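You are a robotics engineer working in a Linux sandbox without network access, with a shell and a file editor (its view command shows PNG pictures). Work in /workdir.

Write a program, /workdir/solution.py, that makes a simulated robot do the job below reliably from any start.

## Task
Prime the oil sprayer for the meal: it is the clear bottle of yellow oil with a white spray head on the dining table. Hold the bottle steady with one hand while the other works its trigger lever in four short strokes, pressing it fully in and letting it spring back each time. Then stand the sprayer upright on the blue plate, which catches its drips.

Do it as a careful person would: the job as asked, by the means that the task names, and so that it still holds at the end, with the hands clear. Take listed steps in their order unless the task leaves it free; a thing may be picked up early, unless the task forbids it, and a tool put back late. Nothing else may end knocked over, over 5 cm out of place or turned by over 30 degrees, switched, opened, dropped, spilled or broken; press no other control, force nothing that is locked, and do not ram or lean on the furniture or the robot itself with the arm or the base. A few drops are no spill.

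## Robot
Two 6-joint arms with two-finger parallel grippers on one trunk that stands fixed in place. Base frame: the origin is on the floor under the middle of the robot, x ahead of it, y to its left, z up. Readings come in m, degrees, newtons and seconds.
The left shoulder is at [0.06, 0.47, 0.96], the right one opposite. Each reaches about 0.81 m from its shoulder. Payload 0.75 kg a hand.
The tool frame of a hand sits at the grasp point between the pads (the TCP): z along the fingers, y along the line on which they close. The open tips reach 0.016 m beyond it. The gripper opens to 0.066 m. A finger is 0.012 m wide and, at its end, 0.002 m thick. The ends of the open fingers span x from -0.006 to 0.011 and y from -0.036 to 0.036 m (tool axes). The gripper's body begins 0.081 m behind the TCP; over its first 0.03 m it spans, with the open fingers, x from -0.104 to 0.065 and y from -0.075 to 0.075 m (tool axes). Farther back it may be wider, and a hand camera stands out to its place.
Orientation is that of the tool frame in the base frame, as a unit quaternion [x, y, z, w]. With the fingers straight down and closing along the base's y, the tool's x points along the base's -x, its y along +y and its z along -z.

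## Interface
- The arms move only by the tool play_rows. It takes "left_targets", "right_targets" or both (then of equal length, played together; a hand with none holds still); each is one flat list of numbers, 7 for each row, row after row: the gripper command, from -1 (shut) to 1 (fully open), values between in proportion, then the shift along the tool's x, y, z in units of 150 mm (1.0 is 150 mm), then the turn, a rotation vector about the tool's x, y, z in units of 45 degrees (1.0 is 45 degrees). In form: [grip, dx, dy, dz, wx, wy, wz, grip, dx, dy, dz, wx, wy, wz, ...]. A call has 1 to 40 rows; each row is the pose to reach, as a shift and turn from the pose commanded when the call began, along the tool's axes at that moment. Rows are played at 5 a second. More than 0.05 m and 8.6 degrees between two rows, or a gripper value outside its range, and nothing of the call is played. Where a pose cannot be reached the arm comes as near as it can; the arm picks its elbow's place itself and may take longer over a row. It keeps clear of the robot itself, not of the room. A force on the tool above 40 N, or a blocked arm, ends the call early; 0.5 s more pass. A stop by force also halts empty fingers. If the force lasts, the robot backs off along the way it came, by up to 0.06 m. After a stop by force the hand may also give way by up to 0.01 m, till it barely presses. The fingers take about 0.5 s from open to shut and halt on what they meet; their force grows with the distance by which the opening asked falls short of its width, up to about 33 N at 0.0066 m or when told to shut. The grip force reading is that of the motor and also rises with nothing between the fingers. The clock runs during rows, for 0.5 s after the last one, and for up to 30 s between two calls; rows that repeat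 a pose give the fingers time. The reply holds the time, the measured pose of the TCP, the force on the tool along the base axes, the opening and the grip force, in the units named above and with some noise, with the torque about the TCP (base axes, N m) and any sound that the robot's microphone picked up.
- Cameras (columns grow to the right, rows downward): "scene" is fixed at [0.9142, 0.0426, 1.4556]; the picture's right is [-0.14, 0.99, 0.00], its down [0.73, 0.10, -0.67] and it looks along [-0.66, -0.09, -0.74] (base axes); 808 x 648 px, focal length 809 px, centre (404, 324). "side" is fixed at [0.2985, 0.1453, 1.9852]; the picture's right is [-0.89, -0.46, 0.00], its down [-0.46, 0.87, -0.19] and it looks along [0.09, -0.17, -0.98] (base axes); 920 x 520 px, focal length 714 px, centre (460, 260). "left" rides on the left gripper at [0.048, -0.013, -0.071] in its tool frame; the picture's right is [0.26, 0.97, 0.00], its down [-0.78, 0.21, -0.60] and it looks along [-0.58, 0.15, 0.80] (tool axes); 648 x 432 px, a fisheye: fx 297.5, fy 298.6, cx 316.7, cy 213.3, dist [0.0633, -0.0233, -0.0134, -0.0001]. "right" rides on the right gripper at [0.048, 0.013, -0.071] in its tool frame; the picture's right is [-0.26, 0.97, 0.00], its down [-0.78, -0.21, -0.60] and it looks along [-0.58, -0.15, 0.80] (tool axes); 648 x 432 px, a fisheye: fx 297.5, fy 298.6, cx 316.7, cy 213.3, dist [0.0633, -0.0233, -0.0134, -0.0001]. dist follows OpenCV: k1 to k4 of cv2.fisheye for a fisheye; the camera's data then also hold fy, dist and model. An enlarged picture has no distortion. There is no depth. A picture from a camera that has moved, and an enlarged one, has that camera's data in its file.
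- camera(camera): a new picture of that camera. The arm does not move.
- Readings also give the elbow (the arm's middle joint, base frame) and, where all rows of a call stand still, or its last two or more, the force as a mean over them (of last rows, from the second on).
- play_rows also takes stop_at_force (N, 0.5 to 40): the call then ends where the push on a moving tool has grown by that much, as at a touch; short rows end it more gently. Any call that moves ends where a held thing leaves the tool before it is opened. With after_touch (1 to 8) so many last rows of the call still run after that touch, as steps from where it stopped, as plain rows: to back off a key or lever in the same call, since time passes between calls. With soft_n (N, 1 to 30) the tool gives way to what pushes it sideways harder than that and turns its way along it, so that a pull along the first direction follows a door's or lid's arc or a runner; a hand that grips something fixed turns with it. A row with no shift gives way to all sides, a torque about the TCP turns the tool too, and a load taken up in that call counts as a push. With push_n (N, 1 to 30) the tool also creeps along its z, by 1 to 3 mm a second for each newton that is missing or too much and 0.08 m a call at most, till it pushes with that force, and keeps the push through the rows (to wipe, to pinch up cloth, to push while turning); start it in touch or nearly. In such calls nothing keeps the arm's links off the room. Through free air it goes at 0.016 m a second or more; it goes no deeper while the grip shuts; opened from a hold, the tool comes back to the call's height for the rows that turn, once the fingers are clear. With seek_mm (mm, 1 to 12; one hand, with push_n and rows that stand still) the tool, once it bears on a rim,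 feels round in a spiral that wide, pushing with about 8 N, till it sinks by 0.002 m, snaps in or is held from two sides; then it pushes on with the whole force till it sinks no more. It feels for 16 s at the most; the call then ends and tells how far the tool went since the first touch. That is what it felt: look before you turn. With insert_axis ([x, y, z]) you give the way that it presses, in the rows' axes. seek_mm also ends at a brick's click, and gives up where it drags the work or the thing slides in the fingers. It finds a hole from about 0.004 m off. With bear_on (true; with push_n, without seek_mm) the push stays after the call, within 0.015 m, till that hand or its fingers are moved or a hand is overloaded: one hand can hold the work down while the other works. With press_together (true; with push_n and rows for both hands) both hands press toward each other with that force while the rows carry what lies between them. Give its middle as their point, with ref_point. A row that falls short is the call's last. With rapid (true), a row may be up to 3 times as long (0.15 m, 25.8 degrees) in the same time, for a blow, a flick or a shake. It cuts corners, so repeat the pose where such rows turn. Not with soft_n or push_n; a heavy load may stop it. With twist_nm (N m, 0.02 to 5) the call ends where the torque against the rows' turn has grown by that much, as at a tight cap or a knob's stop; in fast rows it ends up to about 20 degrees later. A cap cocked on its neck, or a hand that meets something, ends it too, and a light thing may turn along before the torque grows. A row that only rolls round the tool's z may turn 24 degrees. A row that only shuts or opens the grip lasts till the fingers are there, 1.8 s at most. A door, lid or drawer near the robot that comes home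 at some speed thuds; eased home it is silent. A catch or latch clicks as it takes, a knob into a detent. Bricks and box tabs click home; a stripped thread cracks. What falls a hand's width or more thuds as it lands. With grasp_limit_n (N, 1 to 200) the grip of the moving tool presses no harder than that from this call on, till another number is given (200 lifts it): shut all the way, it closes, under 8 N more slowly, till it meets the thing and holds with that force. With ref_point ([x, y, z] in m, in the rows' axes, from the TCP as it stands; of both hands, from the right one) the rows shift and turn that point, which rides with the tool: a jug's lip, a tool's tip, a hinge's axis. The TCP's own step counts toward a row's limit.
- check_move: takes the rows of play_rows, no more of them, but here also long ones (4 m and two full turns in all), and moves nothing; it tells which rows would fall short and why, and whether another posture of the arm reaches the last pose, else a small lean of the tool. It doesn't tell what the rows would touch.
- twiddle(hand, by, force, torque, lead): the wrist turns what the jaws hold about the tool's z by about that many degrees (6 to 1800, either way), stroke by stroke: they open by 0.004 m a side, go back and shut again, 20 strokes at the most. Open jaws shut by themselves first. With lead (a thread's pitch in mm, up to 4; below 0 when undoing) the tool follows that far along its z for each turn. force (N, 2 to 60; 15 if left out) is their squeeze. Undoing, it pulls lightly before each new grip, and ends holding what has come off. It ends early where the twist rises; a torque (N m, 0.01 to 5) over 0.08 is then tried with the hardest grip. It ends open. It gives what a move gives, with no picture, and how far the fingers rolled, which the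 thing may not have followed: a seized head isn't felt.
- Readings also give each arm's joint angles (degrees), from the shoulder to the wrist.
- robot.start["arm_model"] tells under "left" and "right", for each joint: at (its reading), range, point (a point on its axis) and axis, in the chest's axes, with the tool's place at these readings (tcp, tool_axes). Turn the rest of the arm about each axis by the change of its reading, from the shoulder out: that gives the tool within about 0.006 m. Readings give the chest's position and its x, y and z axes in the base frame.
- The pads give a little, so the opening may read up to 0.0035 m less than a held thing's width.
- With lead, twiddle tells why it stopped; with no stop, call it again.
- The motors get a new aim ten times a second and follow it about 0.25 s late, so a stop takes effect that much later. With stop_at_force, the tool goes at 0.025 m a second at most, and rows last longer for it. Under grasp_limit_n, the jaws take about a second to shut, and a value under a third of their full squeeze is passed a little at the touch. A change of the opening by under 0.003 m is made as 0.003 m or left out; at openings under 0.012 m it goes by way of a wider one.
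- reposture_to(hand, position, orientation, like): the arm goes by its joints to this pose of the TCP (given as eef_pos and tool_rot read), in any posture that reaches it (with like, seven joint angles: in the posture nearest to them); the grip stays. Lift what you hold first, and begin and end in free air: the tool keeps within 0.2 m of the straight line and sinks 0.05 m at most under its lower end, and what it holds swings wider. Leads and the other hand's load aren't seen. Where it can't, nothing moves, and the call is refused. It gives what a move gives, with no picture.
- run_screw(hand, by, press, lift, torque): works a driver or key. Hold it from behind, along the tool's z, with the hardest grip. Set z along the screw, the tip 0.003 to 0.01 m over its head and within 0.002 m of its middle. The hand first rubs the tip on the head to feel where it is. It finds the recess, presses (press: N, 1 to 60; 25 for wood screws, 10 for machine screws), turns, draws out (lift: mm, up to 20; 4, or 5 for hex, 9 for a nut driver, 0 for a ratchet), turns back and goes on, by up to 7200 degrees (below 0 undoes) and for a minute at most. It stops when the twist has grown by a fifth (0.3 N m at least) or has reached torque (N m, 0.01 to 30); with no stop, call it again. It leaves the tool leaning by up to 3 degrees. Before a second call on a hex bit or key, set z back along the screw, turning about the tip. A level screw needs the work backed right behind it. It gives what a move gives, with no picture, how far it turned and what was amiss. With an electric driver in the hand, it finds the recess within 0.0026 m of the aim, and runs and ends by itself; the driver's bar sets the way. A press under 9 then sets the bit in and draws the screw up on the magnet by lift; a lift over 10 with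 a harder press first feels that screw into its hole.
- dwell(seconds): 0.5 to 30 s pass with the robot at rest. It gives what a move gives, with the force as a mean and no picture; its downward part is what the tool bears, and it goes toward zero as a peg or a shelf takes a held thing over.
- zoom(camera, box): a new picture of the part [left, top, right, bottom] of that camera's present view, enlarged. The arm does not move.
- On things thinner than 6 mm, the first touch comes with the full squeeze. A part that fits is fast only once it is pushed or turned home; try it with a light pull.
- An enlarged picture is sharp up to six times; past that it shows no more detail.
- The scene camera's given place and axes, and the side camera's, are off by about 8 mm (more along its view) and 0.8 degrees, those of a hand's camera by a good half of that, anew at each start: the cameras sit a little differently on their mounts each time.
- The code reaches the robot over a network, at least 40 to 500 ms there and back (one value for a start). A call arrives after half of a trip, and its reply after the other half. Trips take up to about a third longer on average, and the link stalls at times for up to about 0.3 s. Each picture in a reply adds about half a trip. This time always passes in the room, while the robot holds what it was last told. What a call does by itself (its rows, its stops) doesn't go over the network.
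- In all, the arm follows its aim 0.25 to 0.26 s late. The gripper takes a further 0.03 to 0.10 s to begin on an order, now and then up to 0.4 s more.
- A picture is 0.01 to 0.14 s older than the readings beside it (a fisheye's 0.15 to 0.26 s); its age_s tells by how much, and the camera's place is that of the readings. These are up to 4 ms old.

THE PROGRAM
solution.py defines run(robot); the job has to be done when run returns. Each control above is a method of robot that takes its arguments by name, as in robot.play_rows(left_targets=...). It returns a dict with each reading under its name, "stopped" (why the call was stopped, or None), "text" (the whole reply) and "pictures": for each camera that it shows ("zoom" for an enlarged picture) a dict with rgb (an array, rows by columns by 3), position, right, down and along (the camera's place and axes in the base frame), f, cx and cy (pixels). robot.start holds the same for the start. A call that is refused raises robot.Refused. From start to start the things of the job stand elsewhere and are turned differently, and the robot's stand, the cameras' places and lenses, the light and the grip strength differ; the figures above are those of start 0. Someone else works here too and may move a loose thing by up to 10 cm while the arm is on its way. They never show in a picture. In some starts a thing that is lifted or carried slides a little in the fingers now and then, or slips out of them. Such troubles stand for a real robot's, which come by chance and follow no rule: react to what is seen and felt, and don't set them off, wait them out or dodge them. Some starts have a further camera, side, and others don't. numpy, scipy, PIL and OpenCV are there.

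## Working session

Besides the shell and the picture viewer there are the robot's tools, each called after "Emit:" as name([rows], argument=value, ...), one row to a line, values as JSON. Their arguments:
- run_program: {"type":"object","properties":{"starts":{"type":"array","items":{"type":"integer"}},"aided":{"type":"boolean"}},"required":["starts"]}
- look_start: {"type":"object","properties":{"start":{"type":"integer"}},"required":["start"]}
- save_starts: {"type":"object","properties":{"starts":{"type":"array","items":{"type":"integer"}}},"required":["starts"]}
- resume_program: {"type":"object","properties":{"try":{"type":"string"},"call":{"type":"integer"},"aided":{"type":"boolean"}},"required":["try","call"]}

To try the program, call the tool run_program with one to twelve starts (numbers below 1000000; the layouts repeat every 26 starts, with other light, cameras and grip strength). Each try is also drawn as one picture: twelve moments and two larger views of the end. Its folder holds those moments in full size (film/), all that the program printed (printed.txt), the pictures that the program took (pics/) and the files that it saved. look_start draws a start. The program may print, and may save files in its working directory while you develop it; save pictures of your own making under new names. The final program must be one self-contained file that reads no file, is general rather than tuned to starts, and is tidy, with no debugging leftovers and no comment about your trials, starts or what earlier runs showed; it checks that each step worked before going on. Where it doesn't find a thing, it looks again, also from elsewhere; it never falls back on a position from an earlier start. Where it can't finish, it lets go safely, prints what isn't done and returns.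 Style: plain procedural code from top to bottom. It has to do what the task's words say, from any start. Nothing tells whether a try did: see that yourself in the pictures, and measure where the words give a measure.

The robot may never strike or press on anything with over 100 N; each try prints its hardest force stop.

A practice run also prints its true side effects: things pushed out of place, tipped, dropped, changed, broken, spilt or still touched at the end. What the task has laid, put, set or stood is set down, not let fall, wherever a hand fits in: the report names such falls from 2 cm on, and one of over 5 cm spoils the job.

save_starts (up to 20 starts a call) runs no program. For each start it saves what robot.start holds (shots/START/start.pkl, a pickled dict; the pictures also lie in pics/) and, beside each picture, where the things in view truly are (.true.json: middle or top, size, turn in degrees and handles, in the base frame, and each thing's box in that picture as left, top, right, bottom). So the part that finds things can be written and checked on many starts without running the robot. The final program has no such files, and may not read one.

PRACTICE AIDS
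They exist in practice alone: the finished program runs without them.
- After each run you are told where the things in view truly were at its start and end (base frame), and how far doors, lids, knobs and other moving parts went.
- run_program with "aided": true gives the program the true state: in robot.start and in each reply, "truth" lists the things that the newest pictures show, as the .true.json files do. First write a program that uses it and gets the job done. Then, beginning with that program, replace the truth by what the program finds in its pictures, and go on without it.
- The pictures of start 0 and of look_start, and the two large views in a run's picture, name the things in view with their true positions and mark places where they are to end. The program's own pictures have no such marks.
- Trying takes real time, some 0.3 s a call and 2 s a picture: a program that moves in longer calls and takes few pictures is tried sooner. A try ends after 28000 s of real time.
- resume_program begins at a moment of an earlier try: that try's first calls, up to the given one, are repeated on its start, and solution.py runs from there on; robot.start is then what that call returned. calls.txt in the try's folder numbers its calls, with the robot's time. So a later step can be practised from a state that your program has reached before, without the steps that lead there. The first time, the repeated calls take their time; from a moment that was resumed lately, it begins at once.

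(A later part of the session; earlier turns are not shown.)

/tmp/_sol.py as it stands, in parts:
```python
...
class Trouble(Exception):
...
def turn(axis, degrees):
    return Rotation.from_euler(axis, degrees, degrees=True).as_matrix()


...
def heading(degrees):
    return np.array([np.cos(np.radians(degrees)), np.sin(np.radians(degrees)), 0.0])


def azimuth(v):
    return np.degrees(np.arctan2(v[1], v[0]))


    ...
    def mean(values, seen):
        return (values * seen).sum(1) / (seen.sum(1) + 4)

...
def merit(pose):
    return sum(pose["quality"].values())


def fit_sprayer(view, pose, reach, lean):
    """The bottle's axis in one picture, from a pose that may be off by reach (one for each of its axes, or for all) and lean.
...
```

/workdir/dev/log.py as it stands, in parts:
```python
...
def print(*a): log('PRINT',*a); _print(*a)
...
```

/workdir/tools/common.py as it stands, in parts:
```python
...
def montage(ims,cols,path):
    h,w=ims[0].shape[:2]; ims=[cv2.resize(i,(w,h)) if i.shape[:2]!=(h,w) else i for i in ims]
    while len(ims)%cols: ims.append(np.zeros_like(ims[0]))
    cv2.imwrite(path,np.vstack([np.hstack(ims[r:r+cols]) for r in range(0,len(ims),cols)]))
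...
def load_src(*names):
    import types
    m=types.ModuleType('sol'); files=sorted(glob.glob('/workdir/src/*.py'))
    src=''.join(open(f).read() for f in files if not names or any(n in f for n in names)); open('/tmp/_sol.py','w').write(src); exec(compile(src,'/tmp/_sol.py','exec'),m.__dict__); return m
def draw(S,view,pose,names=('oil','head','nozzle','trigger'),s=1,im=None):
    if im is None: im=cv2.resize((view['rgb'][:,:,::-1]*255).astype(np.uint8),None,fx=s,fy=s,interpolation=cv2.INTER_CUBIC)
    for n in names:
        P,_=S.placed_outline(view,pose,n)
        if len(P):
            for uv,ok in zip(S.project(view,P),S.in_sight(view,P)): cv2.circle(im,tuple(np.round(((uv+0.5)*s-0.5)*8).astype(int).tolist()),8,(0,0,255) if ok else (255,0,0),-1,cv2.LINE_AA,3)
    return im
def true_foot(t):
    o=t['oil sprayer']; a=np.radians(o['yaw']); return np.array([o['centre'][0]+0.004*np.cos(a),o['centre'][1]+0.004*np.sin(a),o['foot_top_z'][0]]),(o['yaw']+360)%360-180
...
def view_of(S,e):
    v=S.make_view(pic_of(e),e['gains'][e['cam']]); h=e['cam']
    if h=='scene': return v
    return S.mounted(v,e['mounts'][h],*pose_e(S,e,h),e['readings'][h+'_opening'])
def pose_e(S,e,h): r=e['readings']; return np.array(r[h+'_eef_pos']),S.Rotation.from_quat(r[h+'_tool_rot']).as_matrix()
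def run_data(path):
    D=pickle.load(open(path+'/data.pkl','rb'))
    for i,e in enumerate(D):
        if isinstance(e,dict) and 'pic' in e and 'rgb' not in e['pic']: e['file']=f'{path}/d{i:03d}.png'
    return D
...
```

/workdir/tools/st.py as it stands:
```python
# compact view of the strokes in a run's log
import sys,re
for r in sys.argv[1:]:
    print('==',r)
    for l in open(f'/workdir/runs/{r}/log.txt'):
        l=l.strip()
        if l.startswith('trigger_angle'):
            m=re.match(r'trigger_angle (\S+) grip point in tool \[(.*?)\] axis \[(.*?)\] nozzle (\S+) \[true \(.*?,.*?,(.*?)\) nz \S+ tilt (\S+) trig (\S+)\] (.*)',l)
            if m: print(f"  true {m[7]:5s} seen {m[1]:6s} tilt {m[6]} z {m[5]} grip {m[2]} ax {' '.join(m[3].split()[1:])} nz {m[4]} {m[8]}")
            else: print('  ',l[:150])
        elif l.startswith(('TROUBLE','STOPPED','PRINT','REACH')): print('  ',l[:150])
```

View /tmp/a.png

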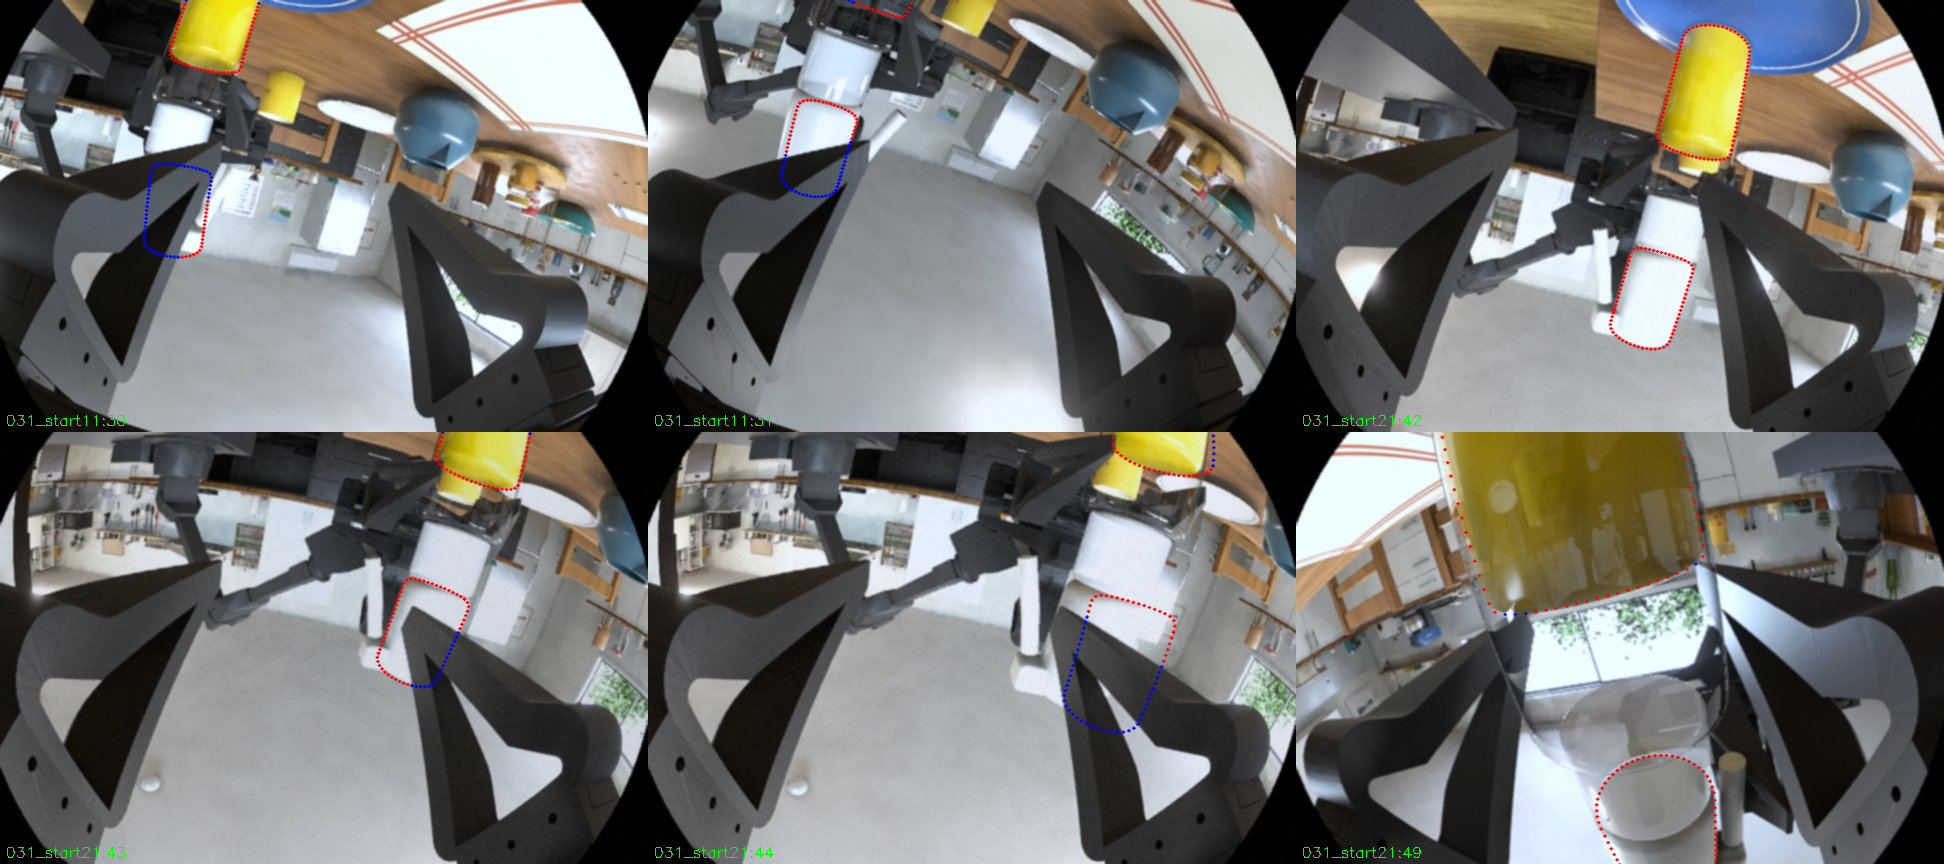

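```bash
cd /workdir; cat > tools/t_lean.py <<'E'
import sys; sys.path.insert(0,'/workdir/tools')
from common import *
S=load_src(); np.set_printoptions(suppress=True,linewidth=200,precision=1)
rows=[]
for r in sorted(glob.glob('/workdir/runs/0*/data.pkl')):
    if int(r.split('/')[-2][:3])<24: continue
    D=run_data(r[:-9]); grp=[]
    for i,e in enumerate(D+[{'tag':''}]):
        if not isinstance(e,dict): break
        if e['tag']=='grasp' and e.get('fits') and not e['holder']: grp.append(e)
        else:
            if len(grp)>=4 and e['tag']=='grasp':
                h=grp[0]['cam']; last=grp[-1]['fits'][-1]['result']; P=last['foot']+.112*last['axes'][:,2]
                for k in (0,1):
                    q=grp[k]['fits'][-1]['result']; tcp,tool=S.pose_e if 0 else pose_e(S,grp[k],h); p=q['foot']+.112*q['axes'][:,2]
                    w=np.cross(q['axes'][:,2],S.UP); R=S.turn('z',S.azimuth(tool[:,2]))
                    rows.append((k,*( (P-p)@R*1e3),*(np.cross(w,p-tcp)@R*1e3),*np.degrees(w@R)[:2],*np.degrees(np.cross(last['axes'][:,2],S.UP)@R)[:2]))
            grp=[]
A=np.array(rows)
for k in (0,1):
    B=A[A[:,0]==k]; print('look',k,len(B),'resid mean',B[:,1:4].mean(0),'sd',B[:,1:4].std(0),'lean',B[:,7:9].mean(0),B[:,7:9].std(0),'final lean',B[:,9:].mean(0),B[:,9:].std(0))
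    for g in (0,.3,.5,.7,1): print('  gain',g,'z mean %.1f sd %.1f'%((B[:,3]-g*B[:,6]).mean(),(B[:,3]-g*B[:,6]).std()))
E
python3 tools/t_lean.py
```

```text
look 0 74 resid mean [ 3.6 -0.9  6.2] sd [ 7.6  5.3 11.5] lean [0.8 0.9] [2.  2.3] final lean [ 0.9 -0.3] [2.1 2.3]
  gain 0 z mean 6.2 sd 11.5
  gain 0.3 z mean 6.9 sd 11.6
  gain 0.5 z mean 7.3 sd 11.7
  gain 0.7 z mean 7.8 sd 12.0
  gain 1 z mean 8.5 sd 12.6
look 1 74 resid mean [ 0.4 -0.4 -0.6] sd [2.2 3.  3.8] lean [ 0.8 -0.3] [2.1 2.4] final lean [ 0.9 -0.3] [2.2 2.3]
  gain 0 z mean -0.6 sd 3.8
  gain 0.3 z mean -0.8 sd 2.8
  gain 0.5 z mean -0.9 sd 2.2
  gain 0.7 z mean -1.0 sd 1.6
  gain 1 z mean -1.2 sd 1.1
```

```bash
cd /workdir; cat tools/t_plan.py; export OMP_NUM_THREADS=1 OPENBLAS_NUM_THREADS=1; time python3 tools/t_plan.py 2>&1 | cut -c1-220; sed -n 95,152p runs/031_start15/log.txt | cut -c1-200
```

```text
import sys,time; sys.path.insert(0,'/workdir/tools')
from common import *
from multiprocessing import Pool
S=load_src(); SC=pickle.load(open('/workdir/exp/scenes.pkl','rb'))
def one(i):
    s,T=load_start(i); f,nz=true_foot(T); pl=SC[i]['plate']
    sc=S.SimpleNamespace(nozzle=nz,home=SC[i]['foot'],**SC[i]); line=f'{i:2d} {sc.foot[:2].round(2)} P{pl[:2].round(2)} n{len(S.spare_spots(sc))}'; t0=time.time()
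    B=lambda h,f,d:S.burden(h,S.hold_pose(f,d))
    for step in range(4):
        p=S.plan_grasp(sc,False,[])
        line+=f" | {p.hand[0]} {p.grasp}>{p.direction:.0f} {'PLATE' if np.allclose(p.foot,pl) else p.foot[:2].round(2)} c{p.cost:.1f} B{B(p.hand,sc.foot,p.grasp):.2f}>{B(p.hand,p.foot,p.direction):.2f}"
        if p.final:
            c,_,d=S.choose_placing(sc,p.hand,p.direction); line+=f" put {d} B{B(p.hand,pl,d):.2f}"; break
        sc.foot=p.foot; sc.nozzle+=p.direction-p.grasp
    return line+f' {(time.time()-t0)/(step+1):.0f}s'
with Pool(2) as p: print('\n'.join(p.map(one,range(26))))
 0 [ 0.5  -0.11] P[0.52 0.08] n30 | r 55>78 [ 0.5 -0.1] c2.1 B1.75>1.83 put 55 B2.24 3s
 1 [ 0.35 -0.21] P[0.55 0.03] n32 | r 130>-15 [ 0.43 -0.1 ] c6.9 B1.44>1.75 | l -60>-85 [0.54 0.04] c1.8 B2.10>2.08 put -75 B2.11 3s
 2 [ 0.61 -0.21] P[0.54 0.04] n37 | r -20>92 [0.52 0.02] c5.4 B1.99>2.20 put 65 B2.18 4s
 3 [ 0.64 -0.18] P[0.5  0.07] n43 | r 0>75 [ 0.47 -0.1 ] c2.2 B2.03>1.73 put 70 B2.18 4s
 4 [ 0.55 -0.13] P[0.52 0.06] n14 | r 30>75 [ 0.5  -0.11] c2.7 B1.83>1.80 put 60 B2.21 2s
 5 [ 0.64 -0.17] P[0.52 0.12] n36 | r -5>95 [ 0.49 -0.13] c9.0 B2.07>1.84 | r -20>82 [ 0.49 -0.05] c5.7 B1.84>1.92 put 55 B2.34 4s
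 6 [ 0.54 -0.04] P[0.49 0.12] n29 | r 75>82 [ 0.46 -0.05] c3.2 B2.05>1.85 put 55 B2.29 3s
 7 [ 0.56 -0.11] P[0.51 0.09] n33 | r -15>90 [ 0.49 -0.16] c5.5 B2.02>1.74 | r -25>78 [ 0.49 -0.09] c2.1 B1.77>1.82 put 60 B2.24 3s
 8 [ 0.61 -0.13] P[0.51 0.12] n36 | r 45>82 [ 0.49 -0.06] c3.7 B1.99>1.90 put 55 B2.31 4s
 9 [ 0.45 -0.06] P[0.47 0.11] n44 | r 70>15 [ 0.45 -0.05] c3.2 B1.77>1.81 | l -35>-75 PLATE c0.5 B2.05>1.71 put -75 B1.71 4s
10 [ 0.54 -0.19] P[ 0.48 -0.02] n52 | r -45>88 PLATE c2.5 B1.93>1.98 put 85 B1.97 5s
11 [ 0.51 -0.17] P[0.46 0.06] n33 | r 0>-15 [ 0.46 -0.16] c3.6 B1.72>1.67 | r 85>98 [0.45 0.05] c0.9 B1.64>2.10 put 85 B2.12 4s
12 [ 0.59 -0.17] P[0.51 0.06] n34 | r -15>15 [ 0.59 -0.17] c4.9 B1.98>1.88 | r -15>75 [ 0.49 -0.12] c2.3 B1.98>1.76 put 65 B2.18 3s
13 [ 0.54 -0.02] P[0.51 0.25] n46 | r 20>20 [ 0.51 -0.  ] c4.1 B2.06>2.04 | l -30>-80 [0.48 0.07] c1.4 B2.03>1.85 put -80 B1.65 5s
14 [ 0.61 -0.17] P[0.48 0.03] n50 | r 30>92 [0.47 0.01] c1.0 B1.91>2.04 put 85 B2.08 5s
15 [ 0.54 -0.17] P[0.56 0.08] n34 | r -20>85 [ 0.54 -0.17] c9.2 B1.87>1.88 | r -20>78 [ 0.51 -0.09] c6.2 B1.87>1.88 put 50 B2.34 4s
16 [ 0.33 -0.17] P[ 0.51 -0.07] n53 | r 120>55 [ 0.58 -0.27] c4.4 B1.42>1.76 | r 0>80 PLATE c0.7 B1.72>1.91 put 80 B1.91 5s
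17 [ 0.54 -0.14] P[0.53 0.09] n3 | r 85>-20 [ 0.54 -0.14] c6.1 B1.89>1.91 | r 85>80 [ 0.53 -0.08] c3.1 B1.89>1.98 put 50 B2.28 0s
18 [ 0.45 -0.11] P[0.46 0.17] n27 | r 5>5 [0.45 0.  ] c4.3 B1.68>1.99 | l -5>-90 [0.45 0.  ] c1.7 B1.98>1.96 put -90 B1.65 3s
19 [ 0.32 -0.17] P[ 0.54 -0.03] n39 | r 125>115 [ 0.41 -0.2 ] c5.5 B1.44>1.58 | r -35>85 [ 0.52 -0.04] c1.3 B1.56>2.04 put 80 B2.09 4s
20 [ 0.35 -0.13] P[ 0.54 -0.02] n44 | r 115>10 [ 0.51 -0.19] c4.7 B1.53>1.63 | r 80>72 [ 0.4 -0.1] c1.0 B1.73>1.53 put 70 B2.07 5s
21 [ 0.67 -0.13] P[ 0.5  -0.01] n40 | r 30>10 [ 0.58 -0.16] c10.0 B2.19>1.88 | r 60>88 [ 0.49 -0.02] c0.8 B1.91>2.00 put 85 B2.06 4s
22 [ 0.53 -0.06] P[0.49 0.22] n39 | r -5>90 [ 0.49 -0.  ] c4.6 B2.02>2.07 | l -80>-82 [0.51 0.06] c1.4 B2.03>1.96 put -80 B1.63 4s
23 [ 0.3  -0.19] P[0.52 0.02] n42 | r 135>105 [ 0.39 -0.08] c5.4 B1.39>1.70 | l -50>-102 [ 0.39 -0.08] c1.4 B1.99>2.08 put -85 B2.06 4s
24 [ 0.52 -0.14] P[0.51 0.07] n32 | r -5>75 [ 0.48 -0.11] c2.0 B1.80>1.76 put 65 B2.19 3s
25 [ 0.52 -0.05] P[0.51 0.13] n29 | r 60>85 [ 0.52 -0.04] c4.9 B1.94>2.03 put 55 B2.33 3s
  drive r [ 0.538 -0.117  0.91 ] F[ 3  0 -5] o0.0575 err [ 2.1 -1.   4.2] [ 0.  -0.4 -0.1] t142.1 [true (0.550,-0.132,0.798) nz 138 tilt 1 trig -0.0]
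  fit [27] foot [ 0.542  -0.1173  0.797 ] lean [-2.   0.3] nz 141.4 q [0.42, 0.57, 1.15]
  hold grip point in tool [ 0.8 -0.  -0. ] axis [-55.2   0.2 -15.3] nozzle 85.5 z0.792 [true (0.550,-0.132,0.798) nz 138 tilt 1 trig -0.0]
  drive r [ 0.532 -0.097  0.907] F[ 5  2 -3] o0.0575 err [ 1.  -0.6  1.8] [-0.  -0.4  0.1] t147.6 [true (0.547,-0.108,0.799) nz 162 tilt 2 trig -0.0]
  fit [28] foot [ 0.5354 -0.0968  0.7943] lean [-1.8  0.1] nz 165.4 q [0.67, 0.6, 1.35]
  hold grip point in tool [0.7 0.1 0.6] axis [-55.2   0.4 -15.3] nozzle 85.4 z0.790 [true (0.547,-0.108,0.799) nz 162 tilt 2 trig -0.0]
>survey #65
  search_sprayer [29] foot [ 0.5579 -0.085   0.8108] lean [1.4 0.9] nz -0.0 q [0.83, 0.67, 1.58]
  search_sprayer [30] None
  search_plate [0.564 0.082 0.75 ] 0.98 true [0.56, 0.07, 0.761]
<survey foot [ 0.545 -0.102  0.75 ] nz 164 plate [0.564 0.082 0.75 ] obst 44 [true (0.547,-0.108,0.799) nz 162 tilt 2 trig -0.0]
>prime #67
  >approach_trigger #67 left 85.729
    travel l [0.58  0.162 1.394] F[-12  10  -2] o0.066 err [-0.2  1.9  1.2] q[34.1, 14.8, 0.0, 54.0, -60.0, 12.4, 46.7] t155.0
    travel l [0.548 0.019 1.159] F[ 1 -2  3] o0.066 err [ 0.6 -0.1  6. ] q[28.2, 50.0, 0.0, 19.2, -117.0, -69.8, 83.9] t157.7
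    travel l [0.548 0.019 1.159] F[ 1 -2  3] o0.066 err [ 0.6 -0.1  6. ] q[28.2, 50.0, 0.0, 19.2, -117.0, -69.8, 83.9] t157.7
    travel l [0.505 0.044 0.954] F[-2  1  2] o0.066 err [ 1.4  1.7 14.3] q[28.0, 45.5, 0.0, 58.8, -117.2, -69.5, 83.2] t159.4
    fit [31] foot [ 0.5715 -0.1026  0.806 ] lean [-3.  -5.1] nz 165.4 q [0.7, 0.59, 1.47]
    drive l [0.511 0.006 0.968] F[-14   6  -1] o0.066 err [ -0.1  -2.1 -14.4] [ 0.6  1.3 -0.2] t164.5 [true (0.546,-0.108,0.799) nz 162 tilt 2 trig -0.0]
    drive l [0.51  0.007 0.976] F[ 9 -4 -3] o0.066 err [-0.9 -0.9 -7.1] [ 0.2  0.4 -0.2] t166.5 [true (0.546,-0.108,0.799) nz 162 tilt 2 trig -0.0]
    drive l [0.51  0.008 0.98 ] F[ 5 -2 -4] o0.066 err [-0.5 -0.6 -3.4] [ 0.1  0.3 -0.1] t168.6 [true (0.546,-0.108,0.799) nz 162 tilt 2 trig -0.0]
    fit [32] foot [ 0.554  -0.0993  0.786 ] lean [-0.1 -4.2] nz 165.4 q [0.81, 0.61, 1.04]
    drive l [ 0.494 -0.032  0.971] F[-17  11  -1] o0.066 err [-1.9 -0.9  4.2] [-0.3 -0.2 -0.3] t171.9 [true (0.546,-0.108,0.799) nz 162 tilt 2 trig -0.0]
    drive l [ 0.495 -0.032  0.969] F[-4  1  0] o0.066 err [-0.9 -1.2  1.6] [-0.  -0.1 -0.1] t174.0 [true (0.546,-0.108,0.799) nz 162 tilt 2 trig -0.0]
    fit [33] foot [ 0.5574 -0.1106  0.7846] lean [-1.8 -0.5] nz 165.4 q [0.79, 0.44, 1.09]
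    set_grip l [ 0.495 -0.032  0.969] F[0 0 0] o0.0 [true (0.546,-0.108,0.799) nz 162 tilt 2 trig -0.0]
  <approach_trigger [ 0.4802 -0.1097  0.9654]
  trigger_angle -1.0 grip point in tool [0.6 0.1 0.6] axis [-55.2   0.4 -15.4] nozzle 85.6 [true (0.546,-0.108,0.799) nz 162 tilt 2 trig -0.0] [34] push 8.0 F [0.0, 4.0] o0.0575 
  drive l [ 0.477 -0.109  0.958] F[-6  7 -3] o0.0 err [-3.6  1.2 -7.3] [0.4 0.4 0. ] t181.5 [true (0.546,-0.108,0.799) nz 162 tilt 2 trig -0.0]
  REACH left hand out of reach, approached as far as the arm can: row 1 (row 1: joint 2 at its end (1 is at the shoulder); short by 0.015 m and 0.0 degrees)
  drive l [ 0.477 -0.109  0.959] F[-5  6 -1] o0.0 err [-3.4  1.1 -6.9] [0.4 0.3 0. ] t182.5 [true (0.546,-0.108,0.799) nz 162 tilt 2 trig -0.0]
  drive l [ 0.478 -0.109  0.965] F[ 16 -12  -6] o0.0 err [-2.6  0.8 -0.8] [-0.1  0.2  0.2] t184.6 [true (0.546,-0.108,0.799) nz 162 tilt 2 trig -0.0]
  >stroke #83 left 1.0
    trigger_angle 11.25 grip point in tool [0.7 0.  0.2] axis [-54.7   0.2 -17. ] nozzle 86.2 [true (0.547,-0.111,0.797) nz 162 tilt 4 trig 11.2] [35] push 8.0 F [5.0, 10.0] o0.0573 
    trigger_angle 9.75 grip point in tool [ 0.  -0.3 -0.8] axis [-54.6  -1.9 -17.1] nozzle 87.4 [true (0.546,-0.111,0.796) nz 164 tilt 4 trig 10.5] [36] push 10.1 F [5.0, 12.0] o0.0571 
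    trigger_angle 12.75 grip point in tool [-0.2 -0.4 -1.1] axis [-54.7  -2.6 -17. ] nozzle 87.4 [true (0.545,-0.110,0.796) nz 164 tilt 5 trig 13.5] [37] push 13.2 F [13.0, 14.0] o0.0571 
    trigger_angle 14.25 grip point in tool [-0.3 -0.4 -1.3] axis [-54.7  -3.2 -16.8] nozzle 87.2 [true (0.547,-0.110,0.798) nz 164 tilt 6 trig 15.0] [38] push 16.1 F [22.0, 23.0] o0.0575 
    trigger_angle 20.0 grip point in tool [-0.3 -0.4 -1.4] axis [-54.9  -3.4 -16.1] nozzle 87.7 [true (0.545,-0.109,0.797) nz 164 tilt 6 trig 20.0] [39] push 18.9 F [11.0, 22.0] o0.0575 
    trigger_angle 20.0 grip point in tool [-0.5 -0.5 -1.5] axis [-55.   -4.2 -15.3] nozzle 88.4 [true (0.545,-0.109,0.796) nz 164 tilt 6 trig 20.0] [40] push 20.9 F [14.0, 25.0] o0.0576 
  trigger_angle 0.25 grip point in tool [-0.7 -0.4 -1.5] axis [-54.9  -4.1 -15.8] nozzle 89.4 [true (0.544,-0.110,0.796) nz 165 tilt 5 trig -0.0] [41] push 20.9 F [12.0, 11.0] o0.0576 
  drive l [ 0.474 -0.112  0.98 ] F[-7  5  0] o0.0 err [-9.   3.7 11.4] [-0.8 -0.8 -0.4] t207.8 [true (0.545,-0.110,0.797) nz 165 tilt 5 trig -0.0]
  drive l [ 0.475 -0.111  0.985] F[-8  4  1] o0.0 err [-7.6  4.6 16.6] [-0.4 -0.9 -0.1] t209.9 [true (0.545,-0.110,0.798) nz 164 tilt 5 trig -0.0]
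  drive l [ 0.476 -0.111  0.981] F[-2  2  2] o0.0 err [-7.   4.2 12.4] [-1.  -0.5 -0.1] t211.9 [true (0.545,-0.110,0.798) nz 164 tilt 5 trig -0.0]
  drive l [ 0.476 -0.11   0.972] F[-10   8   1] o0.0 err [-7.   5.   3.4] [ 0.1 -0.2 -0.1] t214.0 [true (0.546,-0.110,0.798) nz 164 tilt 5 trig -0.0]
  drive l [ 0.476 -0.11   0.971] F[ 7 -5 -1] o0.0 err [-6.7  4.9  2. ] [-0.  -0.   0.1] t216.1 [true (0.546,-0.110,0.799) nz 164 tilt 5 trig -0.0]
  >stroke #102 left 1.0
    trigger_angle 20.25 grip point in tool [-0.6 -0.4 -1.5] axis [-55.1  -4.2 -15. ] nozzle 90.2 [true (0.545,-0.109,0.798) nz 164 tilt 5 trig 20.0] [42] push 20.9 F [14.0, 23.0] o0.0576 
  trigger_angle 2.25 grip point in tool [-0.7 -0.4 -1.5] axis [-55.   -4.1 -15.7] nozzle 90.9 [true (0.545,-0.110,0.798) nz 165 tilt 4 trig -0.0] [43] push 20.9 F [11.0, 9.0] o0.0576 
  REACH left hand out of reach, approached as far as the arm can: row 1 (row 1: joint 2 at its end (1 is at the shoulder); short by 0.005 m and 1.0 degrees)
  drive l [ 0.477 -0.11   0.974] F[ 2 -2  0] o0.0 err [-4.9  7.   3.9] [-0.  -0.2  0.4] t223.4 [true (0.545,-0.110,0.797) nz 164 tilt 5 trig -0.0]
  drive l [ 0.475 -0.111  0.98 ] F[ 6 -5  0] o0.0 err [-7.5  5.8  9.8] [-0.7 -0.6 -0.3] t225.4 [true (0.545,-0.110,0.798) nz 164 tilt 5 trig -0.0]
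  drive l [ 0.475 -0.111  0.985] F[ 3 -2  1] o0.0 err [-7.   5.5 15. ] [-0.5 -0.6 -0.1] t227.7 [true (0.546,-0.110,0.798) nz 164 tilt 5 trig -0.0]
  drive l [ 0.476 -0.111  0.971] F[-9  8  0] o0.0 err [-6.3  6.2  1.5] [ 0.1 -0.  -0. ] t229.7 [true (0.546,-0.110,0.799) nz 164 tilt 5 trig -0.0]
  drive l [ 0.476 -0.111  0.98 ] F[ 6 -5 -1] o0.0 err [-6.   5.5 10.8] [-0.5 -0.6  0.2] t232.0 [true (0.546,-0.110,0.799) nz 164 tilt 5 trig -0.0]
PRINT Starting again: the left hand does not get to its goal
>withdraw #111 left
  drive l [ 0.5   -0.025  0.982] F[-10   4  -4] o0.0 err [ 2.9 -1.4  1.1] [ 0.1  0.2 -0.2] t235.5 [true (0.546,-0.110,0.799) nz 164 tilt 5 trig -0.0]
  travel l [ 0.5   -0.027  1.182] F[-3  2 -1] o0.0 err [  1.4  -2.  -10.7] q[32.1, 57.4, 0.0, 13.7, -92.6, -69.9, 68.1] t237.2
real	1m23.554s
user	2m33.604s
sys	0m0.381s
```

```bash
cd /workdir; sed -n 296,362p runs/031_start15/log.txt | cut -c1-200; python3 tools/st.py 031_start5 031_start22 | cut -c1-150
```

```text
  hold grip point in tool [-0.7  0.2 -1.5] axis [-55.3   0.8 -14.9] nozzle 96.5 z0.788 [true (0.535,-0.103,0.789) nz 173 tilt 0 trig -0.0]
>survey #217
  search_sprayer [78] foot [ 0.5451 -0.0832  0.8007] lean [2.1 2.3] nz -0.0 q [0.82, 0.65, 1.64]
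  search_sprayer [79] None
  search_plate [0.564 0.082 0.75 ] 0.98 true [0.56, 0.07, 0.761]
<survey foot [ 0.537 -0.093  0.75 ] nz 176 plate [0.564 0.082 0.75 ] obst 41 [true (0.535,-0.103,0.790) nz 173 tilt 0 trig -0.0]
>prime #219
  >approach_trigger #219 left 97.141
    travel l [0.526 0.018 1.15 ] F[-16   8  -4] o0.0656 err [ 1.1 -0.2  1.8] q[29.6, 38.4, 0.0, 41.9, -114.6, -63.7, 80.0] t465.9
    travel l [0.491 0.04  0.937] F[ 3 -2  5] o0.0656 err [ 2.6  1.4 -1. ] q[29.4, 43.1, 0.0, 66.7, -114.9, -64.4, 80.9] t467.4
    fit [80] foot [ 0.548  -0.0934  0.7821] lean [-0.7 -5.6] nz 179.4 q [0.77, 0.55, 1.47]
    drive l [0.485 0.001 0.961] F[ 9 -5  0] o0.0656 err [-1.9 -1.7  0.7] [ 0.  -0.4 -0. ] t472.5 [true (0.535,-0.103,0.791) nz 173 tilt 0 trig -0.0]
    fit [81] foot [ 0.547  -0.0919  0.7799] lean [ 0.4 -9.1] nz 179.5 q [0.65, 0.45, 1.24]
    drive l [ 0.482 -0.043  0.956] F[12 -7 -1] o0.0656 err [-3.1 -0.9 -0.7] [ 0.   0.6 -0.4] t475.9 [true (0.535,-0.103,0.792) nz 173 tilt 0 trig -0.0]
    fit [82] foot [ 0.5505 -0.0969  0.7814] lean [ 0.1 -8.6] nz 179.5 q [0.88, 0.3, 1.07]
    drive l [ 0.486 -0.045  0.959] F[-16  10   0] o0.0656 err [-0.3 -0.   1.4] [ 0.  -0.1 -0.1] t479.0 [true (0.535,-0.103,0.792) nz 174 tilt 0 trig -0.0]
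    set_grip l [ 0.486 -0.045  0.959] F[-4  4  0] o0.0 [true (0.535,-0.103,0.792) nz 174 tilt 0 trig -0.0]
  <approach_trigger [ 0.4756 -0.1243  0.9576]
  trigger_angle 1.0 grip point in tool [-0.8  0.2 -1.5] axis [-55.3   0.8 -14.9] nozzle 96.7 [true (0.535,-0.103,0.792) nz 174 tilt 0 trig -0.0] [83] push 22.9 F [5.0, 5.0] o0.0568 
  drive l [ 0.472 -0.125  0.964] F[ 1 -1  3] o0.0 err [-3.4 -0.2  6.8] [-0.6 -0.5 -0.3] t485.1 [true (0.536,-0.107,0.788) nz 173 tilt 9 trig -0.0]
  REACH left hand out of reach, approached as far as the arm can: row 2 (row 2: joint 2 at its end (1 is at the shoulder); short by 0.005 m and 0.0 degrees)
  drive l [ 0.472 -0.125  0.964] F[-8  6  6] o0.0 err [-3.4 -0.2  6.3] [-0.8 -0.7 -0.3] t486.4 [true (0.536,-0.107,0.788) nz 173 tilt 9 trig -0.0]
  drive l [ 0.473 -0.124  0.953] F[-8  7  1] o0.0 err [-2.4  0.3 -4.9] [0.6 0.3 0.3] t488.4 [true (0.536,-0.108,0.787) nz 173 tilt 11 trig -0.0]
  drive l [ 0.474 -0.124  0.955] F[-7  5 -2] o0.0 err [-2.   0.4 -2.5] [0.4 0.1 0. ] t490.5 [true (0.536,-0.108,0.788) nz 173 tilt 11 trig -0.0]
  drive l [ 0.475 -0.125  0.966] F[-7  5 -3] o0.0 err [-0.4 -0.3  8.7] [-0.3 -0.2  0.1] t492.5 [true (0.536,-0.108,0.788) nz 173 tilt 11 trig -0.0]
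  >stroke #234 left 1.0
    trigger_angle 20.0 grip point in tool [-1.6 -1.  -5.4] axis [-52.3  -5.8 -22.7] nozzle 98.6 [true (0.539,-0.111,0.789) nz 174 tilt 12 trig 20.0] [84] push 22.9 F [16.0, 29.0] o0.0585 
    trigger_angle 19.75 grip point in tool [-2.2 -1.2 -5.9] axis [-52.2  -8.  -22.1] nozzle 99.5 [true (0.539,-0.112,0.788) nz 175 tilt 13 trig 20.0] [85] push 24.9 F [16.0, 26.0] o0.0598 
    REACH left hand out of reach, approached as far as the arm can: row 1 (row 1: joint 2 at its end (1 is at the shoulder); short by 0.008 m and 2.0 degrees)
  trigger_angle 19.75 grip point in tool [-2.6 -1.2 -5.9] axis [-52.2  -8.  -22.3] nozzle 99.2 [true (0.537,-0.110,0.788) nz 176 tilt 13 trig 20.0] [86] push 24.9 F [16.0, 16.0] o0.0597 
PRINT Starting again: the trigger has not sprung back
>withdraw #240 left
  drive l [ 0.507 -0.041  0.969] F[ -2 -18  -6] o0.0 err [ 1.2  0.6 -3.1] [ 1.2 -0.2 -0.1] t504.3 [true (0.533,-0.091,0.801) nz 155 tilt 38 trig 3.8]
  STOPPED reposture_to stopped (left hand): the force on the tool passed its limit at 40 N (the readings are from after the stop); the commanded pose is now the measured one | t: 505.8
left_eef_pos: [0.5288, -0.0483, 1.0764]
left_tool_rot: [0.57, 0.409, -0.416, 0.578]
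left_force: [4.8, -4.5, 2.7]
left_wrist_torque: [-0.06, 0.06, 0.43]
left_opening: 0.0
left_gripper_force: 0.0
left_joint angles: [34.2, 50.4, 0.0, 45.6, -85.0, -56.3, 63.6]
left_elbow: [0.2831, 0.319, 1.1049
PRINT Starting again: the left arm was stopped on its way: stopped (left hand): the force on the tool passed its limit at 40 N (the readings are from after the stop); the commanded pose is now the mea
>withdraw #242 left
  drive l [0.534 0.042 1.042] F[-10   4  -2] o0.0 err [  4.7   0.2 -34.6] [2.1 3.3 0.1] t509.2 [true (0.521,-0.089,0.787) nz 164 tilt 20 trig -0.0]
  travel l [0.517 0.048 1.29 ] F[ 1  0 -6] o0.0 err [ 2.2 -1.1 -3.4] q[26.0, 39.3, 0.0, 33.7, -82.0, -65.2, 53.5] t510.9
  set_grip l [0.517 0.047 1.289] F[-10   5  -7] o0.0658 [true (0.521,-0.089,0.787) nz 164 tilt 20 trig -0.0]
>straighten #245
  fit [87] foot [ 0.511  -0.0649  0.8041] lean [-0.8 -5.8] nz -178.2 q [0.22, 0.28, 0.71]
>set_down #246
  drive r [ 0.504 -0.079  0.88 ] F[ 7  4 -4] o0.0566 err [-0.7 -1.  -5. ] [-0.1  0.4 -0.2] t516.9 [true (0.521,-0.090,0.771) nz 164 tilt 21 trig -0.0]
  drive r [ 0.502 -0.079  0.868] F[ 3  1 -2] o0.0566 err [-3.2 -0.7 -6.8] [-0.3  0.8 -0. ] t518.9 [true (0.519,-0.089,0.759) nz 164 tilt 21 trig -0.0]
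  drive r [ 0.501 -0.08   0.858] F[-6 -3 -2] o0.0566 err [-4.  -1.4 -6.7] [-0.6  1.   0.1] t521.1 [true (0.518,-0.090,0.749) nz 164 tilt 22 trig -0.0]
  drive r [ 0.503 -0.076  0.857] F[3 4 1] o0.0566 err [-1.5  2.   2.7] [ 0.6  0.2 -0.1] t523.4 [true (0.520,-0.087,0.750) nz 163 tilt 23 trig -0.0]
  drive r [ 0.504 -0.074  0.857] F[2 2 7] o0.0564 err [-0.4  4.  12.1] [1.3 0.8 0. ] t526.0 [true (0.521,-0.084,0.750) nz 163 tilt 24 trig -0.0]
  drive r [ 0.503 -0.069  0.855] F[-4  4 11] o0.0564 err [-2.2  9.5 20.7] [ 1.8 -0.3  0.6] t529.3 [true (0.519,-0.078,0.749) nz 162 tilt 27 trig -0.0]
  travel r [ 0.502 -0.068  0.855] F[-9 -3  0] o0.0564 err [-0.4  0.3  0.1] q[26.1, 47.8, 0.0, 86.9, -79.0, -58.1, 44.7] t530.4
  set_grip r [ 0.502 -0.068  0.856] F[-8 -4  2] o0.066 [true (0.528,0.007,0.741) nz 168 tilt 99 trig -0.0]
>withdraw #254 right
  drive r [ 0.496 -0.159  0.852] F[ 2  1 -4] o0.066 err [ 0.4 -0.5 -3.6] [-0.1  0.3 -0.3] t535.7 [true (0.529,0.006,0.743) nz 167 tilt 99 trig -0.0]
  travel r [ 0.511 -0.153  1.058] F[ 4  0 -7] o0.066 err [1.2 0.8 1. ] q[15.9, 22.8, 0.0, 94.1, -84.0, -65.8, 38.9] t537.3
>survey #256
  travel r [ 0.299 -0.284  1.19 ] F[ 4  2 -4] o0.066 err [-1.9 -2.3  8.8] q[40.1, -19.1, 0.0, 86.6, -3.3, 92.6, 10.2] t541.4
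  travel l [0.299 0.283 1.188] F[10 -7  8] o0.0658 err [-2.1  2.2  6.2] q[40.0, -18.8, 0.0, 86.7, -3.1, 92.9, 10.0] t545.5
  search_sprayer [88] None
  search_sprayer [89] None
  search_sprayer [90] None
== 031_start5
  true -0.0  seen 1.0    tilt 1 z 0.783 grip -3.4  0.  -0.5 ax 0.3 -15.9 nz 87.6 [35] push 8.0 F [4.0, 4.0] o0.0577
  true 19.4  seen 19.5   tilt 1 z 0.784 grip -3.4  0.  -0.1 ax 0.4 -15.7 nz 87.6 [36] push 8.0 F [15.0, 12.0] o0.0577
  true 20.0  seen 20.5   tilt 2 z 0.785 grip -3.6 -0.  -0.3 ax -0.2 -15.7 nz 87.8 [37] push 10.0 F [24.0, 12.0] o0.0577
  true -0.0  seen 1.25   tilt 2 z 0.783 grip -3.6 -0.1 -1.2 ax -0.4 -17.6 nz 88.2 [38] push 10.0 F [15.0, 7.0] o0.0577
  true 20.0  seen 20.75  tilt 2 z 0.783 grip -3.5 -0.1 -1.4 ax -0.4 -18.1 nz 88.4 [39] push 10.0 F [13.0, 15.0] o0.0577
  true -0.0  seen 1.5    tilt 4 z 0.782 grip -3.4 -0.1 -1.8 ax -0.5 -19.7 nz 89.0 [40] push 10.0 F [15.0, 5.0] o0.0577
  true 20.0  seen 20.75  tilt 5 z 0.782 grip -3.2 -0.2 -2.2 ax -0.7 -20.7 nz 89.6 [41] push 10.0 F [12.0, 13.0] o0.0577
  true -0.0  seen 1.5    tilt 7 z 0.780 grip -2.9 -0.3 -2.8 ax -1.1 -22.9 nz 89.4 [42] push 10.0 F [18.0, 5.0] o0.0574
  true 20.0  seen 20.25  tilt 8 z 0.781 grip -3.  -0.4 -2.9 ax -1.3 -22.9 nz 89.0 [43] push 10.0 F [13.0, 14.0] o0.0574
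  true 20.0  seen 20.25  tilt 8 z 0.781 grip -2.8 -0.5 -3.2 ax -1.9 -23. nz 88.8 [44] push 12.0 F [15.0, 16.0] o0.0574
  true -0.0  seen 0.0    tilt 9 z 0.780 grip -3.1 -0.5 -3.6 ax -2.1 -24.1 nz 88.6 [45] push 12.0 F [5.0, 8.0] o0.0574
   PRINT The sprayer is primed and stands on the blue plate.
== 031_start22
  true -0.0  seen -3.0   tilt 1 z 0.790 grip -1.6  0.1 -0.  ax -0.1 -15.3 nz -93.1 [37] push 8.0 F [7.0, 11.0] o0.0576
  true 14.2  seen 13.75  tilt 4 z 0.790 grip -2.3 -0.1  0.1 ax 0.6 -16.4 nz -93.4 [38] push 8.0 F [11.0, 4.0] o0.0576
  true 14.5  seen 14.0   tilt 4 z 0.790 grip -2.5 -0.  -0.1 ax 1. -16.4 nz -93.6 [39] push 10.0 F [9.0, 17.0] o0.0576
  true 15.8  seen 15.25  tilt 4 z 0.790 grip -2.6  0.  -0.4 ax 1.3 -16.5 nz -93.5 [40] push 12.0 F [21.0, 24.0] o0.0576
  true 18.6  seen 18.25  tilt 4 z 0.790 grip -2.8  0.2 -0.8 ax 1.8 -16.7 nz -93.7 [41] push 14.0 F [15.0, 19.0] o0.0576
  true 20.0  seen 19.75  tilt 4 z 0.790 grip -2.9  0.4 -1.3 ax 2.3 -17. nz -94.2 [42] push 16.0 F [11.0, 23.0] o0.0576
  true 20.0  seen 20.0   tilt 5 z 0.790 grip -3.   0.4 -1.8 ax 3.1 -17. nz -94.3 [43] push 18.0 F [21.0, 22.0] o0.0579
  true -0.0  seen 1.0    tilt 5 z 0.789 grip -3.2  0.4 -1.5 ax 3.3 -17.2 nz -95.1 [44] push 18.0 F [11.0, 2.0] o0.0579
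  true 20.0  seen 15.5   tilt 8 z 0.792 grip -3.9  2.1 -0.5 ax 6.3 -15.5 nz -96.4 [45] push 18.0 F [22.0, 33.0] o0.0588
  true 20.0  seen 19.0   tilt 9 z 0.792 grip -5.1  0.9 -0.8 ax 6.8 -15.3 nz -96.7 [46] push 20.4 F [30.0, 21.0] o0.0594
  true 20.0  seen 19.0   tilt 10 z 0.792 grip -5.8  1.2 -0.9 ax 7.8 -15.3 nz -97.0 [47] push 22.4 F [27.0, 33.0] o0.0597
  true -0.0  seen 5.5    tilt 10 z 0.789 grip -5.2  2.4 -1.4 ax 9.4 -16.9 nz -97.6 [48] push 22.4 F [12.0, 5.0] o0.06
  true 20.0  seen 18.75  tilt 15 z 0.792 grip -7.3  2.4 -3.  ax 11.9 -17.5 nz -98.5 [49] push 22.4 F [26.0, 16.0] o0.0624
  true -0.0  seen 7.75   tilt 14 z 0.790 grip -7.2  2.2 -3.4 ax 12.1 -18.1 nz -98.8 [50] push 22.4 F [3.0, 5.0] o0.0624
   PRINT Starting again: the bottle has slid in the fingers
  true -0.0  seen -3.0   tilt 1 z 0.792 grip -1.3 -0.1 -0.2 ax -0.4 -14.8 nz -97.1 [69] push 22.4 F [5.0, 7.0] o0.0582
  true 20.0  seen 16.75  tilt 9 z 0.792 grip -4.5  2.3 -1.1 ax 8. -13.5 nz -99.2 [70] push 22.4 F [28.0, 13.0] o0.0597
  true 20.0  seen 16.75  tilt 10 z 0.792 grip -5.   2.4 -1.2 ax 8.7 -13.5 nz -99.3 [71] push 24.6 F [26.0, 26.0] o0.06
  true 20.0  seen 18.75  tilt 11 z 0.792 grip -5.8  1.9 -1.8 ax 9.6 -13.5 nz -99.2 [72] push 26.0 F [27.0, 15.0] o0.0609
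  true -0.0  seen 2.75   tilt 10 z 0.791 grip -5.5  2.9 -1.9 ax 10.9 -13.2 nz -99.5 [73] push 26.0 F [11.0, 3.0] o0.0609
   PRINT The sprayer is primed and stands on the blue plate.
```

```bash
cd /workdir; cat > tools/t_first.py <<'E'
# first look of a grasp: merit of the right fit and of fits started 12 cm off
import sys; sys.path.insert(0,'/workdir/tools')
from common import *
from multiprocessing import Pool
S=load_src(); np.set_printoptions(suppress=True,linewidth=200,precision=2)
J=[]
for r in sorted(glob.glob('/workdir/runs/0*/data.pkl')):
    n=r.split('/')[-2]
    if int(n[:3])<int(sys.argv[1]): continue
    D=run_data(r[:-9])
    for i,e in enumerate(D):
        if isinstance(e,dict) and e['tag']=='grasp' and D[i-1]['tag']!='grasp' and e.get('fits'): J.append((n,i,e))
def one(j):
    n,i,e=j; v=view_of(S,e); F=e['fits'][0]; p=S.fit_sprayer(v,F['start'],*F['args']); f,_=true_foot(e['truth']); bad=[]
    for a in (0,90,180,270):
        q=S.fit_sprayer(v,dict(F['start'],foot=F['start']['foot']+.11*S.heading(a+30*i)),*F['args'])
        if np.linalg.norm(q['foot']-p['foot'])>.025: bad.append((S.merit(q),q['quality'].get('oil',0),q['quality'].get('head',0),np.linalg.norm(q['foot']-p['foot']),q['foot'][2]))
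    return n,i,S.merit(p),p['quality'],p['foot']-f,e['truth']['oil sprayer'].get('tilt'),bad
with Pool(2) as p: R=p.map(one,J)
for n,i,m,q,d,t,bad in sorted(R,key=lambda r:r[2])[:16]: print(n,i,'%.2f'%m,np.array(list(q.values())),d,t)
B=sorted([(*b,n,i) for n,i,m,q,d,t,bad in R for b in bad],reverse=True); print(len(R),len(B))
for b in B[:25]: print(np.array(b[:5]),b[5:])
E
export OMP_NUM_THREADS=1 OPENBLAS_NUM_THREADS=1; time python3 tools/t_first.py 27
```

```text
031_start15 107 1.07 [0.19 0.26 0.62] [ 0.04 -0.06 -0.  ] 99
031_start15 117 1.33 [0.18 0.34 0.81] [ 0.08 -0.04  0.01] 99
031_start15 97 1.36 [0.33 0.25 0.78] [ 0.08 -0.1   0.02] 99
031_start15 127 1.45 [0.22 0.5  0.73] [ 0.02 -0.01  0.01] 99
031_start11 48 1.80 [0.34 0.4  1.06] [ 0.02 -0.   -0.02] 0
031_start11 44 1.92 [0.36 0.44 1.12] [ 0.02  0.   -0.02] 0
031_start11 40 1.92 [0.36 0.47 1.09] [ 0.02  0.   -0.02] 0
031_start11 36 1.93 [0.35 0.47 1.11] [ 0.02  0.   -0.01] 0
028_start1 96 2.08 [0.42 0.4  1.25] [-0.01 -0.01 -0.01] 0
031_start15 3 2.16 [0.52 0.47 1.17] [0.   0.01 0.01] 0
028_start16 3 2.18 [0.72 0.3  1.16] [ 0.04  0.03 -0.04] 0
027_start13 3 2.19 [0.57 0.43 1.19] [-0.01 -0.01 -0.01] 0
028_start1 100 2.19 [0.52 0.36 1.31] [-0.01 -0.01 -0.  ] 0
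028_start16 15 2.21 [0.65 0.39 1.17] [ 0.05  0.02 -0.03] 0
028_start1 87 2.30 [0.63 0.37 1.31] [-0.01 -0.01 -0.01] 0
028_start23 7 2.32 [0.59 0.47 1.25] [-0.    0.01 -0.02] 0
92 180
[2.55 0.58 0.96 0.25 0.71] ('027_start12', 106)
[2.44 0.44 0.66 0.12 0.74] ('031_start5', 3)
[2.37 0.51 0.71 0.26 0.71] ('027_start12', 139)
[2.31 0.56 0.51 0.16 0.77] ('027_start12', 47)
[2.25 0.48 0.75 0.25 0.71] ('027_start12', 151)
[2.24 0.44 0.63 0.19 0.72] ('028_start23', 30)
[2.21 0.37 0.61 0.17 0.72] ('028_start1', 100)
[2.2  0.4  0.61 0.14 0.74] ('027_start24', 3)
[2.19 0.41 0.59 0.17 0.68] ('028_start23', 171)
[2.16 0.41 0.68 0.1  0.73] ('028_start23', 92)
[2.16 0.4  0.72 0.1  0.73] ('028_start23', 47)
[2.15 0.42 0.57 0.2  0.72] ('028_start23', 78)
[2.15 0.54 0.44 0.15 0.77] ('027_start12', 20)
[2.15 0.38 0.52 0.16 0.72] ('028_start1', 96)
[2.13 0.36 0.71 0.11 0.73] ('028_start23', 74)
[2.13 0.37 0.6  0.17 0.68] ('028_start23', 156)
[2.13 0.27 0.96 0.17 0.7 ] ('027_start2', 3)
[2.11 0.39 0.54 0.17 0.71] ('028_start1', 34)
[2.1  0.42 0.57 0.2  0.71] ('027_start3', 3)
[2.1  0.46 0.51 0.15 0.71] ('031_start15', 48)
[2.1  0.35 0.72 0.09 0.73] ('028_start23', 26)
[2.09 0.33 0.6  0.16 0.74] ('027_start12', 73)
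[2.09 0.33 0.56 0.19 0.71] ('028_start20', 3)
[2.09 0.34 0.73 0.1  0.73] ('028_start23', 56)
[2.08 0.39 0.59 0.2  0.71] ('028_start20', 14)
real	2m21.464s
user	4m12.673s
sys	0m11.572s
```

```bash
cd /workdir; cat > /tmp/v.py <<'E'
import sys; sys.path.insert(0,'/workdir/tools')
from common import *
S=load_src(); ims=[]
for n,i in (('027_start12',106),('031_start5',3),('028_start23',30),('028_start1',100),('031_start11',48),('028_start16',3)):
    e=run_data('/workdir/runs/'+n)[i]; v=view_of(S,e); F=e['fits'][0]; p=S.fit_sprayer(v,F['start'],*F['args'])
    Q=[S.fit_sprayer(v,dict(F['start'],foot=F['start']['foot']+.11*S.heading(a+30*i)),*F['args']) for a in (0,90,180,270)]
    Q=[q for q in Q if np.linalg.norm(q['foot']-p['foot'])>.025]
    im=draw(S,v,max(Q,key=S.merit) if Q and n not in('031_start11','028_start16') else p,('oil','head','collar')); ims.append(im)
montage(ims,3,'/tmp/a.png')
E
python3 /tmp/v.py
```

```text
(no output)
```

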